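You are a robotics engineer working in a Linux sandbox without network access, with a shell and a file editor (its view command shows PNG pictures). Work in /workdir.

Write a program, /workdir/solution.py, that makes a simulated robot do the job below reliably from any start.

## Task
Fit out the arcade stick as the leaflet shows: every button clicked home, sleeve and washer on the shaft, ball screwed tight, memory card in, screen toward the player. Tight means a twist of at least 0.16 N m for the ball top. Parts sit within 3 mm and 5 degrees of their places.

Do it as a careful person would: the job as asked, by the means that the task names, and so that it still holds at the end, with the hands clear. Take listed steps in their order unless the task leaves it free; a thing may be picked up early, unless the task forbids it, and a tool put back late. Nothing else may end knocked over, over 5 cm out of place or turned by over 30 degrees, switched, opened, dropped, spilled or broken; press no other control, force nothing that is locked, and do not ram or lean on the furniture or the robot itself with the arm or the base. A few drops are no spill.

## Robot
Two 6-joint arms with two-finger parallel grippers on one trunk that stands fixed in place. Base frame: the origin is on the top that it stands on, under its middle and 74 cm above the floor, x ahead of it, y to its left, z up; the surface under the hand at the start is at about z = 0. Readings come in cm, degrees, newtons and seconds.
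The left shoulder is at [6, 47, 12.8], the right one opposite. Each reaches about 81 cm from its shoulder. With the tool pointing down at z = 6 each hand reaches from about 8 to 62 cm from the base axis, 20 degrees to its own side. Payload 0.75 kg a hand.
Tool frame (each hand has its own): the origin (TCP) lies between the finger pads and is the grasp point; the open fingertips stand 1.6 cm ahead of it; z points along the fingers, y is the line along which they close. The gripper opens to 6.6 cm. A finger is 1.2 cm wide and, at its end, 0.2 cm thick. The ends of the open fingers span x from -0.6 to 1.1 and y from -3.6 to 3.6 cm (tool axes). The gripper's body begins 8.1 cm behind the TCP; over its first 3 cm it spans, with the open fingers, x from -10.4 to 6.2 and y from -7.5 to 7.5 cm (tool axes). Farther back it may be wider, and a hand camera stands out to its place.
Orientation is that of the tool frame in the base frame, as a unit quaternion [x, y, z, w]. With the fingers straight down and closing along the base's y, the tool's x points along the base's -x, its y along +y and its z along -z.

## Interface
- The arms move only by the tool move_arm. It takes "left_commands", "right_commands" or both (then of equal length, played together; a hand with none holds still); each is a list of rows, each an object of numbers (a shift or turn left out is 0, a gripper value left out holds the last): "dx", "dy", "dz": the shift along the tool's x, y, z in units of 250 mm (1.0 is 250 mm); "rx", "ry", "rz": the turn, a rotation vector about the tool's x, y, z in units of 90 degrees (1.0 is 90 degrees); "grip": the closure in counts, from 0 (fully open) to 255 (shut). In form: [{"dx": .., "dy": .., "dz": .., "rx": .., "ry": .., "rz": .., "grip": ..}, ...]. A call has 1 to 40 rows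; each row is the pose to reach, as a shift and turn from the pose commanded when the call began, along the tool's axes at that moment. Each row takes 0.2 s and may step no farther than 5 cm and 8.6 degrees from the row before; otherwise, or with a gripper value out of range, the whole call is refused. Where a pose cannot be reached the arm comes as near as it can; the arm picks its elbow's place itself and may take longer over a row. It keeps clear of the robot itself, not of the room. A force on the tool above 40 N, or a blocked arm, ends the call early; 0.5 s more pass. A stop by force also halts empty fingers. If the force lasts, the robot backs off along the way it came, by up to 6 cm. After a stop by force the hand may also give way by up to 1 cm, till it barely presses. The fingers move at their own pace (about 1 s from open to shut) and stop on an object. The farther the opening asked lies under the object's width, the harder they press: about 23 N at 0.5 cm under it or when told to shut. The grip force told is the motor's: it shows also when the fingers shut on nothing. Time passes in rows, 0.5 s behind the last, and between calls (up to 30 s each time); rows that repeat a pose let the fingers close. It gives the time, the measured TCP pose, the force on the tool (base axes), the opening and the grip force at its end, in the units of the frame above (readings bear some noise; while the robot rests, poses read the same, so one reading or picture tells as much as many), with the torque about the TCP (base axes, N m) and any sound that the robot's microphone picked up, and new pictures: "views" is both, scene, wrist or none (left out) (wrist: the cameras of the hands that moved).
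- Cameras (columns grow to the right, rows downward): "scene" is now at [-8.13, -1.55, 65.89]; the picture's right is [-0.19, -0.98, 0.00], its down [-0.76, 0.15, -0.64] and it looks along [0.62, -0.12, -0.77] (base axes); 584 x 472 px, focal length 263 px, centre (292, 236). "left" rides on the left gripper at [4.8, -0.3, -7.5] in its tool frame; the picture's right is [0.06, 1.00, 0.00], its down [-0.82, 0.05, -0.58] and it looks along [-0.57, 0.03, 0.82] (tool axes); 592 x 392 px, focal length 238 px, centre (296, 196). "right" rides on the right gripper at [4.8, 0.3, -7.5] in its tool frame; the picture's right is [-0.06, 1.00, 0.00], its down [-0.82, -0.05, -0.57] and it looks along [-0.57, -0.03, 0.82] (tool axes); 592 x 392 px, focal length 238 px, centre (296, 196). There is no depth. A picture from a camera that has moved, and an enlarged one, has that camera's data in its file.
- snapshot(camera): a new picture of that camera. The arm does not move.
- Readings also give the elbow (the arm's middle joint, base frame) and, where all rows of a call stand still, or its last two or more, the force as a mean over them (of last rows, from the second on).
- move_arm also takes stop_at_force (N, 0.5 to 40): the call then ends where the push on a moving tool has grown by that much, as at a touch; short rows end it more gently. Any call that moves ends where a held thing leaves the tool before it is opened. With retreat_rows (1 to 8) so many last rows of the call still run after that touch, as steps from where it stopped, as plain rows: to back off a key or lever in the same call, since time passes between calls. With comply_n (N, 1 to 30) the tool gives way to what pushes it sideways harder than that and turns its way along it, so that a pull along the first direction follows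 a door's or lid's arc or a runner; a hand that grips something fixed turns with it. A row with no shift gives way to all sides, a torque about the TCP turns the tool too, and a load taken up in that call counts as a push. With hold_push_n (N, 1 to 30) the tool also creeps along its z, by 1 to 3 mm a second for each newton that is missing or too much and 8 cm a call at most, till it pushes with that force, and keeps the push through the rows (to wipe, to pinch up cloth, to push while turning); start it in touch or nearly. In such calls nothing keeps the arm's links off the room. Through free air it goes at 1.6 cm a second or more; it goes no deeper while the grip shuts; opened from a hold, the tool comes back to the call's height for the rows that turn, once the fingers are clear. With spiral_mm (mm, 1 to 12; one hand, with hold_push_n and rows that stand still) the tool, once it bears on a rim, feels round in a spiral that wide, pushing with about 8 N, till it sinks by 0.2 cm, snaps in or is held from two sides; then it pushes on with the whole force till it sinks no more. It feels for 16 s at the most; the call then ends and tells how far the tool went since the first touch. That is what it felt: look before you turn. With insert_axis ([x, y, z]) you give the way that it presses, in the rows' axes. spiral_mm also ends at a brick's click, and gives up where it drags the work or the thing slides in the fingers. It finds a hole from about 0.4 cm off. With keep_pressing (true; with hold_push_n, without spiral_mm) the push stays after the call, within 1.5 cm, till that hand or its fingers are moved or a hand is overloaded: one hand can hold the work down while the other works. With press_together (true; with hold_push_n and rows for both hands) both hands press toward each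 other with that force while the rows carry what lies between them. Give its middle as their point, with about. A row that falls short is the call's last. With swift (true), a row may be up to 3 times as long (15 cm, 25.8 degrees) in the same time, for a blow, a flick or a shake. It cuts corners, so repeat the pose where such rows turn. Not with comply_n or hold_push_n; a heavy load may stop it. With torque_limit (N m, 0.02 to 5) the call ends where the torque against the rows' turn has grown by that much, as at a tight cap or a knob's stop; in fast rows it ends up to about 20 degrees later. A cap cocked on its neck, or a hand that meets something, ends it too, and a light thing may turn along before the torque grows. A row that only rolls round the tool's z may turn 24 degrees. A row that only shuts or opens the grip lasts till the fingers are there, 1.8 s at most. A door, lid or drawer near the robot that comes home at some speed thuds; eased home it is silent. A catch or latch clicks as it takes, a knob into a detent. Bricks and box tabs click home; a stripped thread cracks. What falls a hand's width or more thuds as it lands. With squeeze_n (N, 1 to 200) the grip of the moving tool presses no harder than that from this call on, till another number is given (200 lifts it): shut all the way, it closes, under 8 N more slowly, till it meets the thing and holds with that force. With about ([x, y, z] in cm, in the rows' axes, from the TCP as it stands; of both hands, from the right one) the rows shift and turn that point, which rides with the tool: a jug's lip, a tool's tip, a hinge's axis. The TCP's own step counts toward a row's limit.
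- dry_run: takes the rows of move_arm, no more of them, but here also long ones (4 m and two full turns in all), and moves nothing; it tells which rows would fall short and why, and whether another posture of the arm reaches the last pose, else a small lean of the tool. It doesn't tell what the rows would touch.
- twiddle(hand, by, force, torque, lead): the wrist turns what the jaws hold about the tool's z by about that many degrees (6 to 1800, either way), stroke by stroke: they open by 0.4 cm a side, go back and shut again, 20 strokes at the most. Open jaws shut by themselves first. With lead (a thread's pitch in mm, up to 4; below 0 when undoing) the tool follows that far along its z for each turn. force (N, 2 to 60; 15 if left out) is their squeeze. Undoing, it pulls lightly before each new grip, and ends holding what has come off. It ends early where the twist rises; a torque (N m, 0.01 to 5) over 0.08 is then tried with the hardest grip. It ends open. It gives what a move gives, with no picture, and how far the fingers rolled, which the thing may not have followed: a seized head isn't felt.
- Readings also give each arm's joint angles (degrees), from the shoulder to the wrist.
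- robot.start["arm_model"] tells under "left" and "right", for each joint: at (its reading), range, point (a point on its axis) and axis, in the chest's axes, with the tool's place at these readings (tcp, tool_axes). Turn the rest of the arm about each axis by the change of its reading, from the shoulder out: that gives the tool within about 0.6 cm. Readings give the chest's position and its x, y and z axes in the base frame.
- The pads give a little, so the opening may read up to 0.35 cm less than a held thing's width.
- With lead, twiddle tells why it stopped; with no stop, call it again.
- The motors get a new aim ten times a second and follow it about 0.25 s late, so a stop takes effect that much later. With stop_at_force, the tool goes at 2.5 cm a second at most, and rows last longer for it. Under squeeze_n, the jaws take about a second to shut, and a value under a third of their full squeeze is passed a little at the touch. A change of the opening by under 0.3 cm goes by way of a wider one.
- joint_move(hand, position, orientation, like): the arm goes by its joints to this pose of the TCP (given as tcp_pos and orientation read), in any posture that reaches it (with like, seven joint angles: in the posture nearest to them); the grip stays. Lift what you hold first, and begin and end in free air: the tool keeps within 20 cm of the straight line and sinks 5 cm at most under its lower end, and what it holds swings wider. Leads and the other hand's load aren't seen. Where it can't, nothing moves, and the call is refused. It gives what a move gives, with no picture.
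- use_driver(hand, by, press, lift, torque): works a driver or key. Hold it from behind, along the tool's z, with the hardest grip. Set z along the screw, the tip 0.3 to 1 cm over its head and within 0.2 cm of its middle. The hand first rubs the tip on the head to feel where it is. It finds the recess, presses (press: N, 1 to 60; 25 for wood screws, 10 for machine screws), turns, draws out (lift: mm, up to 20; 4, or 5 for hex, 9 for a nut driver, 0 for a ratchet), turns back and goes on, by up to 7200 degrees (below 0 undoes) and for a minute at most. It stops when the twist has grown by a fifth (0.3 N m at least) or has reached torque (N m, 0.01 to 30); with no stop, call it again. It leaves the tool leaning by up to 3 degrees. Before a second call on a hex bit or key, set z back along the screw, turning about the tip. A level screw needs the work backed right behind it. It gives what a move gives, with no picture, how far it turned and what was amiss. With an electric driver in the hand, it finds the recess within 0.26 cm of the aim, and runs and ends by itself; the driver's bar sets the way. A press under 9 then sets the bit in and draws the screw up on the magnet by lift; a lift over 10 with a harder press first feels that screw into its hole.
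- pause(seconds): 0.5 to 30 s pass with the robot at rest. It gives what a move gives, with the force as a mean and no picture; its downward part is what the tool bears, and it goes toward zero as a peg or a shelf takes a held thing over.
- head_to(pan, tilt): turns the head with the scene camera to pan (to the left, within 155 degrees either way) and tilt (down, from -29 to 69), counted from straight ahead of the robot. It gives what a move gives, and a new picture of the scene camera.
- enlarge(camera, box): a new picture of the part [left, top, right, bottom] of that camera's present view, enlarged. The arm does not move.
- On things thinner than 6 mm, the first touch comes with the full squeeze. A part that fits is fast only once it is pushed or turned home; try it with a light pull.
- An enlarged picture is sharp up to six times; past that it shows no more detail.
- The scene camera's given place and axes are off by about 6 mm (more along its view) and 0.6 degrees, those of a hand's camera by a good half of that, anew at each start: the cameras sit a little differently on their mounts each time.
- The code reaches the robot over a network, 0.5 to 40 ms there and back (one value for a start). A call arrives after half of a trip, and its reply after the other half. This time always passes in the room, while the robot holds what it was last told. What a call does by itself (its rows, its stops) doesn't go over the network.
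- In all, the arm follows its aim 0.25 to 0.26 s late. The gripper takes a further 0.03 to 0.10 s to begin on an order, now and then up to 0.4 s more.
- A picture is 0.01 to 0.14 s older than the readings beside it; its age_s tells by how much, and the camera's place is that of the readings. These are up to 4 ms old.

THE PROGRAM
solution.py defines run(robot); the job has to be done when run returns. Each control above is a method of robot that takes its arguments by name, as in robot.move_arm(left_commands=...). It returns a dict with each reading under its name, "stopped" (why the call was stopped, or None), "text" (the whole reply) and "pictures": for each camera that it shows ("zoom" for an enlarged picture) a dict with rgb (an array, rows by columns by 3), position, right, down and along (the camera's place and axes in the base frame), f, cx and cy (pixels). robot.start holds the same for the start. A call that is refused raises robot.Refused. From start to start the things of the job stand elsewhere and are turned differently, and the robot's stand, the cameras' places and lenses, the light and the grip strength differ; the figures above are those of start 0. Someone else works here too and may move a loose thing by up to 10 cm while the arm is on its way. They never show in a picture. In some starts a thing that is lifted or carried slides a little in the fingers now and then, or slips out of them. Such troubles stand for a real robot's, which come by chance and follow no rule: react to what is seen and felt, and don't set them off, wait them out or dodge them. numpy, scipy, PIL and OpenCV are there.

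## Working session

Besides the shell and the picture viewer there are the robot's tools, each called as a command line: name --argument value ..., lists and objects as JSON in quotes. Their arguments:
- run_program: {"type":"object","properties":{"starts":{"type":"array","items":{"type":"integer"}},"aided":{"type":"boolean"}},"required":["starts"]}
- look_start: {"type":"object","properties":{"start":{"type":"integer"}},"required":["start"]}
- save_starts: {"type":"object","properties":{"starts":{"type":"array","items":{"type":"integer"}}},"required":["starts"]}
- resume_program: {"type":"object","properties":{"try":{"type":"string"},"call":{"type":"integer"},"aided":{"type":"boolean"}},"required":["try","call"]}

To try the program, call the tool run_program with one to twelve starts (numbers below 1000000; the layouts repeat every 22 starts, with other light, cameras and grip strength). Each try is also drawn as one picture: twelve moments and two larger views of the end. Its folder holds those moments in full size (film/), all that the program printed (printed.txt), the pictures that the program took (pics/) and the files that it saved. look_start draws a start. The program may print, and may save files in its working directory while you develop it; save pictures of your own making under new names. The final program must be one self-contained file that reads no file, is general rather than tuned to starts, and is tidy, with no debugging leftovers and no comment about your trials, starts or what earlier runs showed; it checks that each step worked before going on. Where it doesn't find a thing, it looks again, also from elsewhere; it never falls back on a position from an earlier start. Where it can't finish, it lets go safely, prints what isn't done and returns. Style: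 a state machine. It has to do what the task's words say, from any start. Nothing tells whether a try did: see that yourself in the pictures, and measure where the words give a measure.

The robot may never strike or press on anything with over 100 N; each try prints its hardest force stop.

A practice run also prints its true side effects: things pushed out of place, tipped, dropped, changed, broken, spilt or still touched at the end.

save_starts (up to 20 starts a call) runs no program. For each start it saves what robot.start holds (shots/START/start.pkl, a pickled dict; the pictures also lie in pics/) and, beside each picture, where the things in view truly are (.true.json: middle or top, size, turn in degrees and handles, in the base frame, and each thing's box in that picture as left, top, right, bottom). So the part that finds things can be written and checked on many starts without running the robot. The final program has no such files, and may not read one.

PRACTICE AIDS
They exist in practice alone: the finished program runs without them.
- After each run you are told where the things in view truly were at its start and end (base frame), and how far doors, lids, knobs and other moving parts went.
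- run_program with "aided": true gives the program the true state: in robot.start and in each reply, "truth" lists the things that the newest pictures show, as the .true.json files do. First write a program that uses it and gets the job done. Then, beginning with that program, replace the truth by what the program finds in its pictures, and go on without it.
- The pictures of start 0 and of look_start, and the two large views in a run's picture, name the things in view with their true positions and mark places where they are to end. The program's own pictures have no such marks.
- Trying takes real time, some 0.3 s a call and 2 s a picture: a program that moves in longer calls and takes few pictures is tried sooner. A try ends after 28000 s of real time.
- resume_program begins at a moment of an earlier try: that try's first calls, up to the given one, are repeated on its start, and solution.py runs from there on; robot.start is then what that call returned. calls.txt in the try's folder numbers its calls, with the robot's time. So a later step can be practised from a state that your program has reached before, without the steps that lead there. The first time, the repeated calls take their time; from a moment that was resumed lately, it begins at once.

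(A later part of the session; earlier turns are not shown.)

```bash
cd /workdir && cat src/70_job.py
```

```text
# ---------------------------------------------------------------- the job

PARKING = {"left": pointing_down((30, 44, 26), 0), "right": pointing_down((30, -47, 26), 0)}
HEAD_POSES = ((-20, 58), (-8, 54), (-32, 62))
# Heights of a part's foot over the panel: clear of its seat, at the seat's mouth, surely in it, and when let go.
INSERTIONS = {"button": (0, 0, -0.15, -0.9), "card": (0, 0, -0.15, -3.3), "sleeve": (SHAFT_TOP, 2.7, 2.48, 0.3),
              "washer": (SHAFT_TOP, 2.6, 2.22, 0.8), "ball": (SHAFT_TOP, SHAFT_TOP, 3.38, 3.38)}
LIGHT_SQUEEZE, FULL_SQUEEZE = 8, 200
AROUND_BALL = 2 * BALL_RADIUS + 1.2
ON_BALL = {LIGHT_SQUEEZE: 3.05, FULL_SQUEEZE: 2.4}  # openings that give these forces but cannot squeeze the ball out
DOWN, TIGHT = 0.105, 0.3  # twists on the ball in N m as the wrist reads them, with its own friction


class State(Enum):
    PREPARE = auto()
    SURVEY = auto()
    SEARCH = auto()
    CHOOSE = auto()
    CALIBRATE = auto()
    EXAMINE = auto()
    GRASP = auto()
    PUT_DOWN = auto()
    CARRY = auto()
    INSERT = auto()
    PRESS = auto()
    THREAD = auto()
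    SCREW = auto()
    TIGHTEN = auto()
    CHECK = auto()
    RECOVER = auto()
    FINISH = auto()
    DONE = auto()


# How often a state may come round for one part before the job is given up.
PATIENCE = {state: 20 for state in State} | {State.CHOOSE: 80, State.SEARCH: 40, State.INSERT: 30}


class Job:
    """The state machine. The method named after a state does that step and returns the next state."""

    def __init__(self, robot):
        self.robot, self.bench = robot, Bench()
        self.eyes = Eyes(robot, self.bench)
        self.arms = Arm(robot, "left"), Arm(robot, "right")
        self.arm = self.arms[1]
        self.begin(STEPS[0])

    def begin(self, part):
        self.part = part
        self.plan = None  # where the tool is going
        self.hold = None  # the pose of the part in the tool's frame, while it is held
        self.examined = False  # whether it is known which way the loose part faces
        self.failures = []  # the plans that did not work
        self.misses = 0  # how often in a row the fingers shut without getting it
        self.misfits = 0  # how often it was laid down again because it would not go in
        self.losses = 0  # how often it was not where it was thought to be
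        self.last_seen = None  # where it was last, once it has been taken or lost
        self.threaded = self.tight = False
        self.visits = Counter()

    def run(self):
        state = State.PREPARE
        while state is not State.DONE:
            self.visits[state] += 1
            if self.visits[state] > PATIENCE[state]:
                print(f"{self.part.name}: no progress in {state.name}")
                state = State.DONE if state is State.FINISH else State.FINISH
                continue
            note("==", state.name, self.part.name, self.arm.side, self.arm.reply["clock"])  #dev
            checkpoint(self, state)  #dev
            try:
                state = getattr(self, state.name.lower())()
            except (Blocked, self.robot.Refused, *UNUSABLE_PICTURE) as trouble:
                print(f"{self.part.name}: {state.name} was cut short ({trouble})")
                note("!! blocked", trouble, "" if isinstance(trouble, Blocked) else __import__("traceback").format_exc())  #dev
                self.failures.append(self.plan)
                state = State.FINISH if state is State.FINISH else State.RECOVER
        left = ", ".join(part.name for part in self.bench.unfitted)
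        print(f"Not done: {left}" if left else "The arcade stick is fitted out.")

    # ---- finding the next part

    def prepare(self):
        for arm in self.arms:
            arm.jump(PARKING[arm.side])
        return State.SURVEY

    def survey(self):
        self.park()
        found = self.eyes.survey(*HEAD_POSES[(self.visits[State.SURVEY] - 1) % len(HEAD_POSES)])
        note("survey", found, {p.name[:6]: P(T)[:3].round(1).tolist() for p, T in self.bench.loose.items()})  #dev
        return State.CHOOSE if found else State.SURVEY

    def search(self):
        """Looks at one more of the places that the scene camera sees badly, nearest to the part's last place first."""
        around_case = [(0, 13), (-9, 13), (9, 13), (-18, 0), (18, 0), (-7, 0), (7, 0), (-7, -13), (7, -13)]
        places = [*(apply(self.bench.case, [*place, 0])[:2] for place in around_case),
                  *itertools.product((48, 30, 14), (-52, -35, -17, 0, 17)), (2, -28), (2, 20)]
        if self.last_seen is not None:
            places = sorted([self.last_seen[:2], *places], key=lambda place: norm(place - self.last_seen[:2]))
        place = np.array([*places[(self.visits[State.SEARCH] - 1) % len(places)], PANEL_HEIGHT])
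        plan = self.best(plan for arm in self.arms for plan in viewpoints(self.bench, arm, place))
        if plan is None:
            return State.SEARCH
        if not self.employ(plan.arm):
            self.visits[State.SEARCH] -= 1
            return State.CALIBRATE
        self.travel(plan.tool, FULL_OPENING)
        self.eyes.update_parts(self.arm, self.eyes.hand_view(self.arm), place)
        return State.CHOOSE if self.visits[State.SEARCH] % 10 or self.part in self.bench.loose else State.SURVEY

    def choose(self):
        """Picks the arm and the grasp: one that can fit the part, or else one that can lay it down better."""
        bench, part = self.bench, self.part
        if part not in bench.loose:
            return State.SEARCH if self.visits[State.SURVEY] else State.SURVEY
        if part in (CARD, BALL) and not self.examined:
            return State.EXAMINE
        if part is BALL and norm((part.middle(bench.loose[part]) - bench.seat(part)[:3, 3])[:2]) < 1.8:
            del bench.loose[part]  # so near the shaft it can only be on the stud
            return State.CHECK
        poses = [bench.loose[part]]
        if part is SLEEVE and tilt_of(poses[0]) > 60:
            poses.append(twin(part, poses[0]))
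        plans = [plan for arm in self.arms for pose in poses for plan in grasps(bench, arm, part, pose)]
        spots, weighed, least, self.plan = free_spots(bench, part), set(), np.inf, None
        for plan in sorted(plans, key=self.price):
            manner = (plan.arm, *plan.hold[:3, 0 if part is CARD else 2:3].round(1).flat)
            if self.price(plan) < least and manner not in weighed:
                weighed.add(manner)
                cost = self.price(plan) + self.onward(plan, plan.hold, spots, least - self.price(plan))[0]
                if cost < least:
                    least, self.plan = cost, plan
        if self.plan is None:
            return self.lose()
        bench.loose[part] = self.plan.pose
        note("choose", round(least, 1), self.plan.arm.side, round(self.plan.cost, 1), P(self.plan.tool))  #dev
        return State.GRASP if self.employ(self.plan.arm) else State.CALIBRATE

    def calibrate(self):
        arm, shots = self.arm, []
        over = self.bench.case[:3, 3] + 11 * UP
        spread = 55 if norm(over - arm.shoulder) < 58 else 40
        for yaw in arm.bearing(over) + np.array([-spread, 0, spread]) * (1.2 - 0.2 * self.visits[State.CALIBRATE]):
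            self.travel(within_reach(arm, pointing_down(over, yaw) @ shift(5), 57), FULL_OPENING)
            shots.append((arm.q, self.robot.snapshot(camera=arm.side)["pictures"][arm.side]))
        agreeing = self.eyes.calibrate(arm, shots)
        arm.calibrated = agreeing >= (3 if self.visits[State.CALIBRATE] < 3 else 2)
        return State.CHOOSE if agreeing else State.SURVEY

    def examine(self):
        """Finds out which way the card's screen or the ball's hole faces; from all sides, once it has been moved."""
        bench, part, pose = self.bench, self.part, self.bench.loose[self.part]
        point = apply(pose, 4.5 * UP) if part is CARD else part.middle(pose)
        sides = [-pose[:3, 1], pose[:3, 1]] if part is CARD else [UP]
        if self.last_seen is None:
            looks = [sides]
        else:
            sides += sorted(ring(1, 0, 4), key=lambda side: side @ pose[:3, 2]) if part is BALL else []
            looks = [[side] for side in sides if side[2] > -0.5]
        for look in looks:
            self.plan = self.best(plan for arm, side in itertools.product(self.arms, look)
                                  for plan in viewpoints(bench, arm, point, side))
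            if self.plan is None:
                return self.lose()
            if not self.employ(self.plan.arm):
                self.examined = False
                return State.CALIBRATE
            self.travel(self.plan.tool, FULL_OPENING)
            view = self.eyes.hand_view(self.arm)
            if not self.eyes.locate(self.arm, view, part, wide=True):
                continue
            if norm(part.middle(bench.loose[part]) - part.middle(pose)) > 3:
                return State.EXAMINE
            view = self.eyes.close_up(self.arm, view, apply(bench.loose[part], part.corners))
            shown, bench.loose[part] = (with_screen if part is CARD else with_hole)(view, bench.loose[part])
            note("examined", shown, round(heading(bench.loose[part][:, 0])), bench.loose[part][:3, 2], tru(self.arm, part))  #dev
            self.examined = True
            if shown:
                return State.CHOOSE
        if part is BALL and self.misfits:  # its hole lies aslant, on the side that the camera cannot get round to
            beyond = unit(point[:2] - self.arm.shoulder[:2])
            bench.loose[part], self.misfits = ball_facing(part.middle(bench.loose[part]), np.r_[beyond, -0.7]), 0
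        return State.CHOOSE if self.examined else self.lose()

    # ---- taking it

    def grasp(self):
        bench, arm, part, plan = self.bench, self.arm, self.part, self.plan
        self.travel(within_reach(arm, shift(z=3) @ plan.tool @ shift(z=-3)), FULL_OPENING)
        for height in (2.2, 0.4):
            if not self.eyes.locate(arm, self.eyes.hand_view(arm), part, wide=height > 1):
                return self.lose()
            if norm(part.middle(bench.loose[part]) - part.middle(plan.pose)) > 2.5:
                self.examined = False
                return State.CHOOSE
            plan = cheapest(replace(option, cost=option.cost + change / 5)
                            for option in grasps(bench, arm, part, bench.loose[part])
                            if (change := norm(rotvec_of(inv(plan.tool) @ option.tool))) < 20)
            if plan is None:
                return State.CHOOSE
            arm.glide(shift(z=height) @ plan.tool, opening=plan.opening)
        arm.aim(np.zeros(3), plan.tool[:3, 3], 0.08)
        arm.lower(np.zeros(3), plan.tool[2, 3] - 0.25 * (self.misses % 4))
        arm.grip(0, squeeze_n=FULL_SQUEEZE)
        hold = inv(arm.pose) @ plan.pose
        note("gripped", P(arm.pose) - P(plan.tool), arm.opening, round(width_in(part, hold), 2), "hold", P(hold))  #dev
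        if abs(arm.opening + 0.15 - width_in(part, hold)) > 0.55:
            self.let_go(plan.opening)
            self.failures.append(plan)
            self.misses += 1
            return State.CHOOSE if self.misses % 3 else self.lose()
        self.hold, self.last_seen, self.misses = hold, bench.loose.pop(part)[:3, 3], 0
        arm.glide(shift(z=3) @ plan.tool)
        return self.next_with_part() if self.check_hold(self.eyes.hand_view(arm)) else State.RECOVER

    def put_down(self):
        bench, arm, part = self.bench, self.arm, self.part
        plan = placing(bench, arm, part, self.hold, free_spots(bench, part))
        if plan is None:
            raise Blocked("no place to lay it down")
        self.travel(shift(z=3) @ plan.tool)
        view = self.eyes.hand_view(arm)
        if not self.check_hold(view):
            return State.RECOVER
        self.eyes.update_parts(arm, view, plan.pose[:3, 3], pieces_at(part, arm.pose @ self.hold))
        if solids_on(bench).clearance(apply(plan.pose, part.corners)) < 0.5:
            return State.PUT_DOWN
        goal = plan.pose @ inv(self.hold)
        arm.glide(shift(z=0.6) @ goal)
        self.descend(shift(z=-0.8) @ goal, 0.3)
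        bench.loose[part], self.examined = arm.pose @ self.hold, False
        note("put", P(bench.loose[part]), bench.loose[part][:3, 2])  #dev
        self.let_go(plan.opening)
        return State.CHOOSE

    # ---- fitting it

    def carry(self):
        self.plan = self.best(fittings(self.bench, self.arm, self.part, self.hold))
        if self.plan is None:
            return State.PUT_DOWN
        note("carry", round(self.plan.cost, 1), P(self.plan.tool), self.arm.joints(self.plan.tool))  #dev
        self.travel(within_reach(self.arm, self.tool_at(INSERTIONS[self.part.kind][0] + 2.2)))
        return self.look_at_work(close=False) or State.INSERT

    def insert(self):
        """One try at bringing the held part into or onto its seat."""
        arm, part = self.arm, self.part
        clear, mouth, entered, free = INSERTIONS[part.kind]
        arm.glide(self.tool_at(clear + 0.6))
        if (detour := self.look_at_work(close=True)):
            return detour
        if clear > mouth or norm((self.tool_at(mouth + 0.55) - arm.pose)[:3] * [4, 4, 4, 1]) > 0.3:
            arm.glide(self.tool_at(mouth + 0.55), 0.3)
        foot = self.hold[:3, 3]
        arm.aim(foot, apply(self.tool_at(mouth), foot), 0.07 if part.kind == "button" else 0.05)
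        note("aimed", self.at())  #dev
        arm.lower(foot, apply(self.tool_at(entered - 0.25), foot)[2])
        note("lowered", self.at(), arm.force, tru(arm, part))  #dev
        for _ in range(3):
            if self.foot_over_seat()[2] > entered:
                arm.sweep(self.tool_at(self.foot_over_seat()[2]))
                arm.glide(self.tool_at(entered - 0.2), 0.3)
                note("swept", self.at(), arm.force, tru(arm, part))  #dev
        if part is WASHER and (detour := self.look_at_work(close=True)):  # the sleeve's rim may have tipped it
            return detour
        note("tipped", tilt_of(inv(self.bench.case) @ arm.pose @ self.hold), tru(arm, part))  #dev
        if self.foot_over_seat()[2] > entered + 0.08 or tilt_of(inv(self.bench.case) @ arm.pose @ self.hold) > 16:
            return self.try_again()
        if part is BALL:
            return State.THREAD
        down = self.descend(self.tool_at(max(free, (inv(self.bench.case) @ self.plan.pose)[2, 3])), 0.5)
        if not down and self.foot_over_seat()[2] > mouth - (2.2 if part is CARD else 0.6):
            return self.try_again()
        seen = self.eyes.update_case(self.eyes.hand_view(arm))
        note("in", seen, self.at(), arm.force, tru(arm, part))  #dev
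        if seen and norm(self.foot_over_seat()[:2]) > 0.8:
            return State.RECOVER
        self.let_go(self.plan.opening)
        self.bench.cover(part)
        return State.PRESS if part.kind in ("button", "card") else State.CHECK

    def press(self):
        """Pushes a button till it clicks, or the card till it bottoms."""
        arm, part = self.arm, self.part
        self.plan = self.best(pressings(self.bench, arm, part))
        if self.plan is None:
            raise Blocked("no way to press it")
        arm.glide(shift(z=3) @ self.plan.tool, 2, opening=FULL_OPENING)
        view, seat = self.eyes.hand_view(arm), self.bench.seat(part)
        if not self.eyes.update_case(view) or self.eyes.over_seat(arm, view, part, 0.4, 0.5) is None:
            return State.CHECK
        tool = shift(*(self.bench.seat(part) - seat)[:3, 3]) @ self.plan.tool
        arm.glide(shift(z=2.2) @ tool, opening=0)
        arm.sounds = ""
        arm.glide(shift(z=0.3) @ tool, 0.5)
        step = arm.joints(shift(z=-0.25) @ tool) - arm.joints(tool)
        for _ in range(16):
            note("press", (arm.pose - tool)[:3, 3], arm.force, arm.sounds)  #dev
            if arm.force[2] > (10 if part is CARD or "snap" in arm.sounds else 28):
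                break
            arm.play([arm.command + step * (2 if arm.force[2] < 3 else 1)])
        home = part is CARD or "snap" in arm.sounds or self.visits[State.PRESS] > 2
        arm.glide(shift(z=3) @ tool)
        return State.CHECK if home else State.PRESS

    def thread(self):
        """Gives the ball its first turn, pressed lightly onto the stud, and looks whether it sits on it."""
        arm = self.arm
        start = shift(z=-0.2) @ arm.pose
        arm.follow([arm.joints(start @ spin([0, 0, angle], self.hold[:3, 3]))
                    for angle in np.linspace(0, FIRST_STROKE, 17)], opening=0, squeeze_n=LIGHT_SQUEEZE)
        view = self.eyes.hand_view(arm)
        self.eyes.update_case(view)
        if not self.check_hold(view):
            return State.RECOVER
        note("first stroke", self.at(), arm.force, tru(arm, BALL))  #dev
        self.threaded = self.foot_over_seat()[2] < SHAFT_TOP - 0.1 and norm(self.foot_over_seat()[:2]) < 0.4
        if self.threaded:
            self.hold = None
            return State.SCREW
        arm.grip(0, squeeze_n=FULL_SQUEEZE)
        return State.CARRY

    def screw(self):
        """One stroke of the wrist, with a grip so light that the pads slide once the ball is down."""
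        arm, height = self.arm, self.regrip_ball(-150, LIGHT_SQUEEZE)
        if height is None:
            return State.CHECK
        if height > 0.5:
            arm.lower(np.zeros(3), arm.pose[2, 3] - 0.15)
        steps = 1 if height > 0.33 else 14  # pads that slid far on a ball that is down would drag the case along
        for _ in range(steps):
            arm.roll(300 / steps)
            note("stroke", round(arm.twist, 3), arm.force, arm.opening, tru(arm, BALL))  #dev
            if arm.twist > DOWN:
                return State.TIGHTEN
        return State.TIGHTEN if height < 0 or self.visits[State.SCREW] > 9 else State.SCREW

    def tighten(self):
        """Turns the ball by small steps with the full grip till the twist is there."""
        if self.regrip_ball(-30, FULL_SQUEEZE) is None:
            return State.CHECK
        twists = []
        while len(twists) < 16 and np.sum(np.array(twists) > TIGHT) < 3:
            self.arm.roll(2.5)
            twists.append(self.arm.twist)
        note("twists", np.array(twists), self.arm.sounds, tru(self.arm, BALL))  #dev
        self.tight = sorted(twists)[-3] > 0.8 * TIGHT
        if not self.tight:
            return State.SCREW
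        self.let_go(AROUND_BALL)
        return State.CHECK

    def check(self):
        """Looks whether the part sits in its place, from a second side if need be, and goes on to the next one."""
        bench, arm, part, first_look = self.bench, self.arm, self.part, self.visits[State.CHECK] % 2
        if first_look:
            arm.grip(FULL_OPENING)
        elif (plan := cheapest(viewpoints(bench, arm, apply(bench.case, [*part.seat[:2], 0])))):
            self.travel(plan.tool)
        view = self.eyes.hand_view(arm)
        if not self.eyes.update_case(view):
            return State.CHECK if first_look else self.find_case(State.CHECK)
        height = self.eyes.over_seat(arm, view, part, 0, 0.3)
        note("check", height, tru(arm, part))  #dev
        if height is not None and part is BALL and not self.tight:
            self.threaded = True
            self.travel(pinch(BALL, bench.seat(BALL) @ shift(z=4), arm.bearing(bench.seat(BALL)[:, 3]), 0))
            return State.SCREW
        if height is not None and part is CARD and not self.screen_in_front():
            bench.loose[part] = twin(part, bench.seat(part) @ shift(z=height))
            return State.CHOOSE
        if height is not None and height < (0.3 if part is CARD else 0.22):
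            bench.fitted.append(part)
            if not bench.unfitted:
                return State.FINISH
            self.begin(bench.unfitted[0])
            return State.CHOOSE
        if first_look:
            return State.CHECK
        if height is not None and part.kind in ("button", "card") and self.visits[State.CHECK] % 6:
            return State.PRESS
        self.last_seen, self.threaded = bench.seat(part)[:3, 3], False
        return self.lose()

    # ---- when things go wrong, and the end

    def recover(self):
        """Gets clear after a move was cut short or the part has left the fingers."""
        arm, seat = self.arm, self.bench.seat(self.part)
        if self.threaded:
            return State.SCREW
        if not self.holding():
            with suppress(Blocked):
                arm.grip(arm.opening + 2 * RELEASE_GAP)
            self.hold = None
        here = arm.pose
        arm.jump(within_reach(arm, shift(z=4.5 if here[2, 3] < 20 else 1) @ here))
        if self.check_hold(self.eyes.hand_view(arm)):
            return self.next_with_part()
        self.hold, self.last_seen = None, here[:3, 3]
        if self.part not in self.bench.loose and norm((here - seat)[:2, 3]) < 3:
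            self.bench.cover(self.part)
            return State.CHECK
        return self.lose()

    def finish(self):
        if self.hold is not None and self.visits[State.FINISH] < 4:
            self.put_down()
            return State.FINISH
        if self.threaded and self.arm.opening < 2 * BALL_RADIUS + 0.5:
            self.let_go(AROUND_BALL)
        self.park()
        return State.DONE

    # ---- what the states share

    def price(self, plan):
        """A plan's cost, with that of changing arms and of being like plans that did not work."""
        alike = sum(norm(rotvec_of(inv(failure.tool) @ plan.tool)) < 18 for failure in self.failures if failure)
        change = (plan.arm is not self.arm) + (plan.arm.side == "left") * (2 - plan.arm.calibrated)
        return plan.cost + change + 1.5 * alike

    def best(self, plans):
        return min(plans, key=self.price, default=None)

    def onward(self, grasp, hold, spots, bound=np.inf):
        """The cost of the best thing to do with the part after a grasp, and the state that does it.

        The card and the ball are fitted only after they have been examined standing upright."""
        bench, part, options = self.bench, self.part, [(np.inf, State.PUT_DOWN)]
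        if part not in (CARD, BALL) or tilt_of(grasp.pose) < 10:
            options += [(plan.cost, State.CARRY) for plan in fittings(bench, grasp.arm, part, hold)]
        if min(bound, *(cost for cost, _ in options)) > 5 and (plan := placing(bench, grasp.arm, part, hold, spots)):
            options.append((plan.cost + 5, State.PUT_DOWN))
        return min(options, key=lambda option: option[0])

    def next_with_part(self):
        return self.onward(self.plan, self.hold, free_spots(self.bench, self.part))[1]

    def try_again(self):
        """Another try at inserting, or after several a new grasp."""
        if self.visits[State.INSERT] % 3:
            return State.CARRY
        self.misfits += 1
        return State.PUT_DOWN

    def lose(self):
        """Forgets where the part is, so that it is looked for anew: mostly by the scene camera first."""
        if self.part in self.bench.loose:
            self.last_seen = self.bench.loose.pop(self.part)[:3, 3]
        self.bench.cover()
        self.failures.append(self.plan)
        self.hold, self.examined, self.losses = None, False, self.losses + 1
        return State.SURVEY if self.losses % 3 else State.SEARCH

    def find_case(self, then):
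        """Has the scene camera look for the case, and gives the state to go on with."""
        self.park()
        any(self.eyes.scene(*head_pose) for head_pose in HEAD_POSES)
        return then

    def screen_in_front(self):
        """Looks at a face of the card in its slot: whether the screen is on the player's side."""
        seat = self.bench.seat(CARD)
        plan = cheapest(plan for side in (-seat[:3, 1], seat[:3, 1])
                        for plan in viewpoints(self.bench, self.arm, apply(seat, 5 * UP), side))
        if plan is None:
            raise Blocked("no view of the card")
        self.travel(plan.tool)
        view = self.eyes.hand_view(self.arm)
        if not self.eyes.update_case(view):
            raise Blocked("the case is not where it was")
        seat = self.bench.seat(CARD)
        view = self.eyes.close_up(self.arm, view, apply(seat, CARD.corners[CARD.corners[:, 2] > 6]))
        return with_screen(view, seat, seated=True)[1][:3, 1] @ seat[:3, 1] > 0

    def employ(self, arm):
        """Makes an arm the working one, with the other out of the way; False if it is yet to be calibrated."""
        if arm is not self.arm:
            self.park()
            self.arm = arm
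        return arm.calibrated

    def park(self):
        parking = PARKING[self.arm.side]
        if norm((self.arm.pose - parking)[:3, 3]) > 3:
            self.travel(shift(z=-4) @ parking, FULL_OPENING if self.hold is None else None)
            self.arm.jump(parking)

    def travel(self, goal, opening=None):
        points = [finger_points(max(self.arm.opening, opening or 0)), HAND_BODY]
        if self.hold is not None:
            points.append(apply(self.hold, self.part.corners[::1 + len(self.part.corners) // 60]))
        path = route(self.bench, self.arm, goal, np.vstack(points), 7.5 if self.hold is None else 4)
        path = maybe_drop(self, path)  #dev
        self.arm.follow(path, opening=opening)

    def descend(self, goal, step):
        """Goes straight down to a pose in short steps; False if something bears the tool before."""
        drop = self.arm.pose[2, 3] - goal[2, 3]
        for height in np.linspace(drop, 0, int(np.ceil(drop / step)) + 1)[1:] if drop > 0.1 else ():
            self.arm.glide(shift(*height * self.bench.case[:3, 2]) @ goal, 0.3)
            note("  down", round(height, 2), round(self.arm.pose[2, 3] - goal[2, 3] - height, 2), self.arm.force)  #dev
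            if self.arm.pose[2, 3] - goal[2, 3] - height > 0.35:
                return False
        return True

    def let_go(self, opening):
        self.arm.grip(opening)
        self.hold = None
        self.arm.glide(within_reach(self.arm, shift(z=3.5) @ self.arm.pose, 60))

    def regrip_ball(self, roll, squeeze):
        """Lets go of the ball on its stud, turns the wrist to that angle and grips anew.

        Gives how far the ball has yet to go down, or None if it is not there."""
        arm = self.arm
        if arm.opening < 2 * BALL_RADIUS - 0.23:  # the ball is off the pads and may be in the fingers' way
            self.let_go(AROUND_BALL)
        arm.grip(AROUND_BALL)
        arm.roll(roll - arm.command[5])
        note("free twist", arm.twist)  #dev
        view = self.eyes.hand_view(arm)
        height = self.eyes.over_seat(arm, view, BALL, 0.3, 0.3) if self.eyes.update_case(view) else None
        if height is None:
            self.let_go(AROUND_BALL)
            return None
        goal = pinch(BALL, self.bench.seat(BALL) @ shift(z=height + 0.2), heading(-arm.pose[:, 0]), 0)
        if norm((goal - arm.pose)[:2, 3]) > 0.5:
            self.travel(shift(z=3.5) @ goal)
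        for _ in range(3):
            if norm((goal - arm.pose)[:3, 3] * [1, 1, 0.55]) > 0.18:
                arm.glide(shift(z=0.6) @ goal)
                arm.aim(np.zeros(3), goal[:3, 3], 0.06)
                arm.lower(np.zeros(3), goal[2, 3])
        arm.grip(ON_BALL[squeeze], squeeze_n=squeeze)
        return height

    def tool_at(self, height):
        """The tool pose that brings the held part's foot to that height over the panel, in line with its seat."""
        yaw = 0 if self.part is CARD else heading((inv(self.bench.case) @ self.plan.pose)[:, 0])
        return self.bench.case @ shift(*self.part.seat[:2], height) @ turn("z", yaw) @ inv(self.hold)

    def foot_over_seat(self):
        """Where the held part's foot is: beside its seat's axis, and over the panel."""
        return (inv(self.bench.case @ shift(*self.part.seat[:2])) @ self.arm.pose @ self.hold)[:3, 3]

    def holding(self):
        return self.hold is not None and self.arm.opening > 0.6 * width_in(self.part, self.hold)

    def check_hold(self, view):
        """Measures how the part lies in the fingers; False if it has left them."""
        if not self.holding():
            return False
        hold, share = self.eyes.held(self.arm, view, self.part, self.hold)
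        note("held", P(hold), round(share, 2), self.arm.opening); keep_held(self.arm, hold, self.part)  #dev
        if share > 0.4:
            self.hold = hold
        return True

    def look_at_work(self, close):
        """Measures the case and the held part anew; gives the state to go to if the way down is not free."""
        arm, seat = self.arm, self.bench.seat(self.part)
        view = self.eyes.hand_view(arm)
        if not self.eyes.update_case(view):
            return self.find_case(State.CARRY)
        if close:
            view = self.eyes.close_up(arm, view, apply(arm.pose @ self.hold, self.part.corners))
        if not self.check_hold(view):
            return State.RECOVER
        moved = norm((self.bench.seat(self.part) - seat)[:3, 3]) > 1.5
        return State.CARRY if moved or posture_cost(arm, self.tool_at(self.part.seat[2])) == np.inf else None
    def at(self): return P(inv(self.bench.case @ shift(*self.part.seat[:2])) @ self.arm.pose @ self.hold)  #dev


def run(robot):
    robot = Log(robot)  #dev
    Job(robot).run()
```

```bash
cd /workdir && cat dev/chk_seat.py; cat dev/ed.py; grep -h "press " runs/044_start9*/printed.txt | grep snap | awk '{print}' | cut -c1-150 | head -30
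```

```text
from off import *
import re,collections
from multiprocessing import Pool
def one(run):
    N=[]; core.note=lambda *a: N.append(a)
    r=run[5:]; S=states(r); out=[]; st=None
    for l in open(run+'/notes.txt'):
        m=re.match(r'(\d+) == (\w+) (.*) (left|right)',l)
        if m: st,part=m[2],PARTS[m[3]]
        m=re.match(r'(\d+) over_seat \[(.*)\] ([\d.]+)',l)
        if m:
            n=int(m[1]); v,b,A,s=handview(r,n,S); E=Eyes.__new__(Eyes); E.bench=b; A.opening=[x[3][A.side+'_grip_width'] for x in LG[run] if x[0]<=n and A.side+'_grip_width' in x[3]][-1]
            if not E.update_case(v): continue
            h=E.over_seat(A,v,part,*((0.4,0.5) if st=='PRESS' else (0,0.3) if st=='CHECK' else (.3,.3)))
            out.append((True,part.name,r,n,h,N[-1][1][2],N[-1][2],N[-1][3]))
            if st=='CHECK' and part is not BALL:
                nxt=STEPS[STEPS.index(part)+1]; h=E.over_seat(A,v,nxt,0,.3)
                out.append((False,nxt.name,r,n,h,N[-1][1][2],N[-1][2],N[-1][3]))
    return out
R=sorted(glob.glob('runs/044*'))+sorted(glob.glob('runs/041*')); LG={r:load(r) for r in R}
O=sum(Pool(2).map(one,R),[]); pickle.dump(O,open('/tmp/seat.pkl','wb'))
for p in STEPS:
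    for t in (True,False):
        X=[o for o in O if o[0]==t and o[1]==p.name]
        if X: print(p.name,t,len(X),'seen',sum(o[4] is not None for o in X),'h',np.percentile([o[5] for o in X],[0,100]),'share',np.percentile([o[6] for o in X],[0,50,100]),'fill',np.percentile([o[7] for o in X],[0,5,50,100]))
def sub(f,a,b,n=1):
    import glob
    f=glob.glob(f'/workdir/src/{f}*')[0] if f[0].isdigit() else f
    s=open(f).read(); assert a in s,(f,a); open(f,'w').write(s.replace(a,b,n))
def between(f,a,b,new):
    import glob
    f=glob.glob(f'/workdir/src/{f}*')[0]
    s=open(f).read(); i=s.index(a); j=s.index(b,i+1); open(f,'w').write(s[:i]+new+s[j:])
```

```bash
cd /workdir && cat src/40_arm.py; cat src/60_eyes.py | sed -n 1,128p
```

```text
# ---------------------------------------------------------------- the arms

UPPER_ARM = np.array([5.955, 0.0, 30.0])
FOREARM = 30.0
HAND_LENGTH = 19.97
TIP = 1.6
FULL_OPENING = 6.6
JOINT_RANGE = np.array([[-172, -99, 5, -169, 8, -169], [172, 68, 174, 169, 123, 169]])


def finger_edges(opening):
    """Points on the fingers' outlines as the hand camera sees them, with their directions (tool frame)."""
    points, tangents = [], []
    for s in (-1, 1):
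        y = opening / 2 - 0.015
        for a, b, count in (((-0.2, y, 1.47), (-0.93, y + 0.206, -0.53), 30),
                            ((0.82, y, 1.46), (-0.2, y, 1.47), 14),
                            ((1.22, y + 1.04, -0.54), (0.82, y + 0.135, 1.46), 30)):
            a, b = np.array(a) * [1, s, 1], np.array(b) * [1, s, 1]
            points.append(a + np.linspace(0.1, 0.9, count)[:, None] * (b - a))
            tangents.append(np.tile(s * (b - a), (count, 1)))
    return np.vstack(points), np.vstack(tangents)


def mount_from_fingers(view):
    """Where the camera sits on the tool, from a view (in the tool frame) of the open fingers.

    Also gives the share of the worse finger's outline that agrees."""
    plain = cv2.morphologyEx(view.rgb.max(2), cv2.MORPH_OPEN, np.ones((4, 4)))
    coarse, light = (np.log(cv2.GaussianBlur(image, (0, 0), 0.7) + 80) for image in (plain, view.rgb[..., 1]))
    points, tangents = finger_edges(FULL_OPENING)
    offsets = np.random.default_rng(0).normal(0, 0.5, (20000, 1, 3))
    pixels, normals = view.project(points[::3] - offsets), across(view, points[::3], tangents[::3])[1]
    rise = sample(coarse, pixels + 3 * normals) - sample(coarse, pixels - 3 * normals)
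    offset = offsets[np.tanh(rise / 0.2).mean(1).argmax(), 0]
    for reach in (5, 4, 3, 3):
        pixels, normals = across(view, points - offset, tangents)
        ticks = np.arange(-reach, reach + 0.1, 0.25)
        profile = sample(light, pixels[:, None] + normals[:, None] * ticks[:, None])
        dark = profile[:, :-8] < profile.min(1, keepdims=True) + 0.3
        rise = (profile[:, 8:] - profile[:, :-8]) * dark
        targets, found = pixels + normals * ticks[rise.argmax(1) + 4, None], rise.max(1) > 0.1

        def residuals(x):
            return ((view.project(points - x) - targets) * normals).sum(1)

        offset = robust_fit(lambda x: residuals(x)[found], [1.0] * 3, reach / 6, offset)
    return shift(*offset) @ view.pose, (found & (np.abs(residuals(offset)) < 1.6)).reshape(2, -1).mean(1).min()


class Blocked(Exception):
    """A move was cut short or cannot be made."""


class Arm:
    """One arm, steered in true poses: it allows for its joints' offsets, sag and friction."""

    def __init__(self, robot, side):
        self.robot, self.side = robot, side
        start = robot.start
        self.shoulder = np.add(start["chest position"], start["arm_model"][side]["point"][1])
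        self.offsets = np.zeros(6)
        self.calibrated = False
        self.balance = None
        self.sounds = ""
        self.read(start)
        self.given_mount = inv(self.reading) @ View.of(start["pictures"][side]).pose
        self.mount = self.given_mount
        self.command = self.q - self.lag(self.q, 0)

    def forward(self, q):
        return (shift(*self.shoulder) @ turn("z", q[0]) @ turn("y", q[1]) @ shift(*UPPER_ARM)
                @ turn("y", q[2] - 90) @ shift(FOREARM) @ turn("x", q[3]) @ turn("y", q[4])
                @ turn("x", q[5]) @ shift(HAND_LENGTH) @ turn("y", 90))

    def to_wrist(self, pose):
        return pose[:3, 3] - HAND_LENGTH * pose[:3, 2] - self.shoulder

    def joints(self, pose):
        """The joint angles, elbow up, that bring the tool to a pose or stretch toward it."""
        w = self.to_wrist(pose)
        out, span, upper = norm(w[:2]), norm(w), norm(UPPER_ARM)
        rise = np.arctan2(w[2], out) + np.arccos(min(1, (upper ** 2 + span ** 2 - FOREARM ** 2) / (2 * upper * span)))
        shoulder = heading(UPPER_ARM[::2]) - np.degrees(rise)
        pitch = heading([out - upper * np.cos(rise), upper * np.sin(rise) - w[2]])
        m = turn("y", -pitch) @ turn("z", -heading(w)) @ pose @ turn("y", -90)
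        return np.array([heading(w), shoulder, pitch + 90 - shoulder, heading([-m[2, 0], m[1, 0]]),
                         heading([m[0, 0], norm(m[1:3, 0])]), heading([m[0, 2], m[0, 1]])])

    def reaches(self, pose, stretch=58.0):
        if norm(self.to_wrist(pose)) > stretch:
            return False
        q = self.joints(pose) - self.offsets
        return bool(np.all((q > JOINT_RANGE[0] + 4) & (q < JOINT_RANGE[1] - 4)))

    def bearing(self, point):
        return heading(point[:2] - self.shoulder[:2])

    def read(self, reply):
        self.reply = reply
        self.reading = shift(*reply[f"{self.side}_tcp_pos"])
        self.reading[:3, :3] = Rotation.from_quat(reply[f"{self.side}_orientation"]).as_matrix()
        self.q = self.joints(self.reading)
        self.opening = reply[f"{self.side}_grip_width"]
        self.force = np.array(reply[f"{self.side}_force"])
        self.twist = -np.dot(reply[f"{self.side}_ft_torque"], self.reading[:3, 2])
        self.sounds += "".join(line for line in reply["text"].splitlines() if line.startswith("heard"))

    @property
    def pose(self):
        return self.forward(self.q + self.offsets)

    def view_of(self, picture):
        view = View.of(picture)
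        view.pose = self.forward(self.joints(view.pose @ inv(self.given_mount)) + self.offsets) @ self.mount
        return view

    def jump(self, pose):
        """Goes to a pose by the robot's own planner, after which the command is known exactly."""
        q = (self.joints(pose) - self.offsets).clip(*JOINT_RANGE)
        told = self.forward(q)
        try:
            self.read(self.robot.joint_move(hand=self.side, position=told[:3, 3].tolist(),
                                            orientation=Rotation.from_matrix(told[:3, :3]).as_quat().tolist()))
            self.command = q
        except self.robot.Refused:
            note("jump refused")  #dev
            self.glide(pose, 3)

    def play(self, commands, opening=None, **options):
        """Sends joint commands as rows, with more rows between those that lie far apart."""
        poses, last = [self.forward(self.command)], self.command
        for q in commands:
            step = inv(poses[-1]) @ self.forward(q)
            count = int(max(norm(step[:3, 3]) / 4.6, norm(rotvec_of(step)) / 8.0)) + 1
            poses += [self.forward(between) for between in np.linspace(last, q, count + 1)[1:]]
            last = q
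        for first in range(0, len(poses) - 1, 40):
            self.send([inv(poses[first]) @ pose for pose in poses[first + 1:first + 41]], opening, **options)
        self.command = last.copy()

    def send(self, steps, opening=None, **options):
        """Sends steps from the commanded pose."""
        rows = [dict(zip(("dx", "dy", "dz", "rx", "ry", "rz"), np.r_[step[:3, 3] / 25, rotvec_of(step) / 90].tolist()))
                for step in steps]
        if opening is not None:
            rows[0]["grip"] = float(255 * (1 - np.clip(opening / FULL_OPENING, 0, 1)))
        self.read(self.robot.move_arm(**{f"{self.side}_commands": rows}, **options))
        if self.reply["stopped"] or "out of reach" in self.reply["text"]:
            self.command = self.q.copy()
            raise Blocked(self.reply["stopped"] or "out of reach")

    def roll(self, angle):
        """Turns the hand about its own axis."""
        self.command[5] += angle
        self.send([turn("z", a) for a in np.linspace(0, angle, int(abs(angle) / 23) + 2)[1:]])

    @staticmethod
    def lag(q, direction):
        """How far the joints stand from their commands while they move in these directions (-1 to 1)."""
        load = np.sin(np.radians(q[1] + 11))
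        rising = np.array([-0.17, 0.6 * load ** 2, -0.08, -0.19, -0.25, -0.25])
        falling = np.array([0.17, 1.6 + 1.5 * load, 0.69, 0.16, 0.28, 0.25])
        return (rising + falling) / 2 + direction * (rising - falling) / 2

    def follow(self, path, **options):
        """Moves through true joint angles, leading each joint by its lag, and ends without strain."""
        commands, last, direction = [], self.q, np.zeros(6)
        for q in (path - self.offsets).clip(*JOINT_RANGE):
            direction = np.clip(direction + (q - last) / 0.1, -1, 1)
            commands.append(q - self.lag(q, direction))
            last = q
        self.play([*commands, commands[-1], last - self.lag(last, 0)], **options)

    def line(self, start, goal, pace):
        """Joint angles along a straight way of the tool, slowing down toward its end."""
        step = inv(start) @ goal
        rotvec = rotvec_of(step)
        count = int(1.5 * max(norm(step[:3, 3]) / pace, norm(rotvec) / 7)) + 1
        shares = np.sin(np.linspace(0, np.pi / 2, count + 1)[1:])
        return [self.joints(start @ shift(*(s * step[:3, 3])) @ spin(s * rotvec)) for s in shares]

    def glide(self, goal, pace=1.0, **options):
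        self.follow(self.line(self.pose, goal, pace), **options)

    def turns_to(self, point, target):
        """The turns of waist, shoulder and elbow that bring a point of the tool to a nearby target."""
        here, q = apply(self.pose, point), self.q + self.offsets
        levers = np.array([apply(self.forward(q + 0.1 * d), point) - here for d in np.eye(6)[:3]]) / 0.1
        return np.linalg.solve(levers.T, target - here), levers

    def aim(self, point, target, tolerance):
        """Nudges waist and elbow till the shoulder alone can lower a point of the tool onto a target."""
        for _ in range(5):
            turns, levers = self.turns_to(point, target)
            turns = np.r_[turns * (np.abs(turns) * norm(levers[:, :2], axis=1) > tolerance) * [1, 0, 1], 0, 0, 0]
            if not turns.any() or apply(self.pose, point)[2] < target[2] + 0.2:
                return
            way = np.sign(turns)
            verge = self.q - self.lag(self.q, 0.7 * way)
            self.play([verge + way * np.maximum(0, way * (self.command - verge)) + 0.8 * turns])

    def lower(self, point, height):
        """Lowers a point of the tool a little, by the shoulder alone."""
        turns, levers = self.turns_to(point, apply(self.pose, point))
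        drop = (height - apply(self.pose, point)[2]) / levers[1, 2] * np.eye(6)[1]
        self.follow([self.q + self.offsets + share * drop for share in (0.2, 0.4, 0.55, 0.7, 0.8, 0.9, 1)])

    def sweep(self, touch):
        """Rubs the held part, which bears on something in that pose, outward in a fine zigzag till it drops in."""
        outward = turn("z", self.bearing(touch[:3, 3]))
        zigzag = np.c_[np.linspace(-0.2, 0.17, 33), 0.22 * np.sin(np.arange(33) * np.pi / 2), np.full(33, -0.3)]
        poses = [shift(*point) @ touch for point in apply(outward, zigzag)]
        self.glide(shift(*apply(outward, [-0.3, 0, 0.3])) @ touch, 0.3)
        self.follow(self.line(self.pose, poses[0], 0.25) + [self.joints(pose) for pose in poses])

    def grip(self, opening, **options):
        self.play([self.q - self.lag(self.q, 0)] * 2, opening, **options)


# ---------------------------------------------------------------- looking

WORK_AREA = np.array([[0, 24, 0], [56, 24, 0], [60, -60, 0], [14, -60, 0], [-2, -38, 0]], float)
UNUSABLE_PICTURE = (IndexError, ValueError, cv2.error)  # what a picture with nothing in it may give rise to


class Eyes:
    """Keeps what is known of the bench up to date from the cameras."""

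    def __init__(self, robot, bench):
        self.robot, self.bench = robot, bench

    def enlarged(self, camera, view, low, high):
        box = np.r_[np.maximum(low, 0), np.minimum(high, view.size)].astype(int).tolist()
        return self.robot.enlarge(camera=camera, box=box)["pictures"]["zoom"]

    def scene(self, pan, tilt):
        """A plain and a sharp view of the bench, both set right by the case; None if that is not found."""
        whole = View.of(self.robot.head_to(pan=pan, tilt=tilt)["pictures"]["scene"])
        pixels = whole.project(WORK_AREA).clip(0, whole.size)
        middle, size = (pixels.min(0) + pixels.max(0)) / 2, whole.size * max(np.ptp(pixels, axis=0) / whole.size) / 2
        corners = [middle + size * step for step in itertools.product((-1, 0), repeat=2)]
        sharp = stitched(whole, [View.of(self.enlarged("scene", whole, c - 1, c + size + 2)) for c in corners])
        case = self.bench.marks.find_case(sharp, shift(*WORK_AREA.mean(0)[:2], PANEL_HEIGHT), 22, range(0, 360, 3), 12)
        if case is None:
            return None
        fix = spin(0.6 * swing(case[:3, 2], UP), whole.eye)
        ray = (fix @ case)[:3, 3] - whole.eye
        fix = shift(*(ray * ((PANEL_HEIGHT - whole.eye[2]) / ray[2] - 1))) @ fix
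        self.bench.case, gains = levelled(fix @ case), mat_balance(sharp.rgb)
        return [View(view.rgb * gains, fix @ view.pose, view.focal, view.centre) for view in (whole, sharp)]

    def survey(self, pan, tilt):
        """Finds the case, the leaflet, the holder and the loose parts with the scene camera."""
        bench, views = self.bench, self.scene(pan, tilt)
        if views is None:
            return False
        bench.leaflet = find_leaflet(views[0])
        bench.holder = None
        bench.holder = bench.recognise(views[1], [HOLDER], 0.1).get(HOLDER)
        bench.loose.update(bench.recognise(views[1], bench.unfitted, 0.1))
        return True

    def calibrate(self, arm, shots):
        """Finds an arm's camera mount and joint offsets from (joint readings, picture) pairs over the case.

        Gives the number of pictures that agree with the result."""
        images = [View.of(picture).rgb for _, picture in shots]
        lightest = np.max([*images, self.robot.start["pictures"][arm.side]["rgb"]], 0)
        mount, share = mount_from_fingers(replace(View.of(shots[0][1]), rgb=lightest, pose=arm.given_mount))
        arm.mount, arm.balance = mount, mat_balance(np.vstack(images))
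        sightings = []
        for q, picture in shots:
            view = arm.view_of(picture)
            case = self.bench.marks.find_case(view, self.bench.case, 11, range(-21, 22, 3), 15)
            if case is not None:
                sightings.append((q, inv(view.pose) @ case))
                if norm((case - self.bench.case)[:2, 3]) > 2.5:
                    self.bench.case = levelled(case)

        def residuals(x):
            case = levelled(self.bench.case) @ shift(*x[9:11]) @ turn("z", x[11])
            errors = [inv(case) @ arm.forward(q + x[:6]) @ shift(*x[12:]) @ spin(x[6:9], UP) @ mount @ seen
                      for q, seen in sightings]
            return np.concatenate([np.r_[error[:3, 3], 0.25 * rotvec_of(error)] for error in errors])

        if len(sightings) < 2 or share < 0.6:
            return 0
        x = None
        for scale in (0.5, 0.2, 0.1):
            x = robust_fit(residuals, [2, 2.5, 2.5, 7, 7, 7, 0.7, 0.7, 0.7, 1.5, 1.5, 2, 1, 1], scale, x)
        arm.offsets, arm.mount = x[:6], spin(x[6:9], UP) @ mount
        note('calib', arm.side, x, 'mount', mount[:3, 3], share, 'res', np.abs(residuals(x)).reshape(-1, 6).max(1))  #dev
        return int((np.abs(residuals(x)).reshape(-1, 6).max(1) < 0.25).sum())

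    def hand_view(self, arm):
        view = arm.view_of(self.robot.snapshot(camera=arm.side)["pictures"][arm.side])
        view.rgb *= arm.balance
        return view

    def close_up(self, arm, view, points):
        """An enlarged view of some points with a margin around them."""
        pixels = view.project(points)
        half = view.size * min(0.5, max(1 / 10, *(0.5 * np.ptp(pixels, axis=0) + 22) / view.size))
        middle = np.clip((pixels.min(0) + pixels.max(0)) / 2, half, view.size - half)
        zoom = arm.view_of(self.enlarged(arm.side, view, middle - half, middle + half))
        zoom.rgb *= arm.balance
        return zoom

    def update_case(self, view):
        """Measures the case's pose anew; False if it is not seen about where it was."""
        before = self.bench.case
        case = self.bench.marks.find_case(view, before, 12, range(-18, 19, 3), 4)
        if case is None or norm((case - before)[:3, 3]) > 3: note("case lost", case is None)  #dev
        if case is None:
            return False
        self.bench.case = case
        return norm((case - before)[:3, 3]) < 3

    def update_parts(self, arm, view, near, held=None):
        """Recognises the loose parts around a point in a hand camera's view, past the pieces that are held.

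        Gives, for each part found, the share of its outline that agrees."""
        bench, screened, shares = self.bench, finger_mask(arm, view) | silhouette(view, held or [], 6), {}
        for part, pose in bench.recognise(view, bench.unfitted[held is not None:], 0.3, screened, near).items():
            pose, share = refine_lying(view, part, pose, 0.2)
            if share > 0.4:
                bench.loose[part], shares[part] = turned_like(part, pose, bench.loose.get(part, pose)), share
        return shares

    def locate(self, arm, view, part, wide):
        """Updates a loose part's pose, widely or closely; False if the view does not show the part."""
        pose, share = refine_lying(view, part, self.bench.loose[part], 0.7 if wide else 0.2)
        rival = self.update_parts(arm, view, pose[:3, 3]).get(part, 0) if wide else 0
        note("locate", wide, round(rival, 2), round(share, 2), P(pose), tru(arm, part))  #dev
        if share > max(rival + 0.05, 0.5 if wide else 0.4):
            self.bench.loose[part] = pose
            return True
        return rival > 0

    def held(self, arm, view, part, hold):
        """The pose of a part in the fingers (tool frame), and the share of its outline that agrees."""
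        view = View(view.rgb, arm.mount, view.focal, view.centre)
        slant = np.clip(angle_between(hold[:3, 2], view.eye - part.middle(hold)) / 7, 1, 5)  # unclear from end-on
        spread = np.array([0.35, 0.06, 0.35, *{BALL: [0.01] * 3, WASHER: [1, 12, 1]}.get(part, [1, slant, 1])])
        fit = refine(view, part, hold, spread)
        return fit if fit[1] > 0.65 else max(fit, refine(view, part, hold, 2.2 * spread), key=lambda option: option[1])
```

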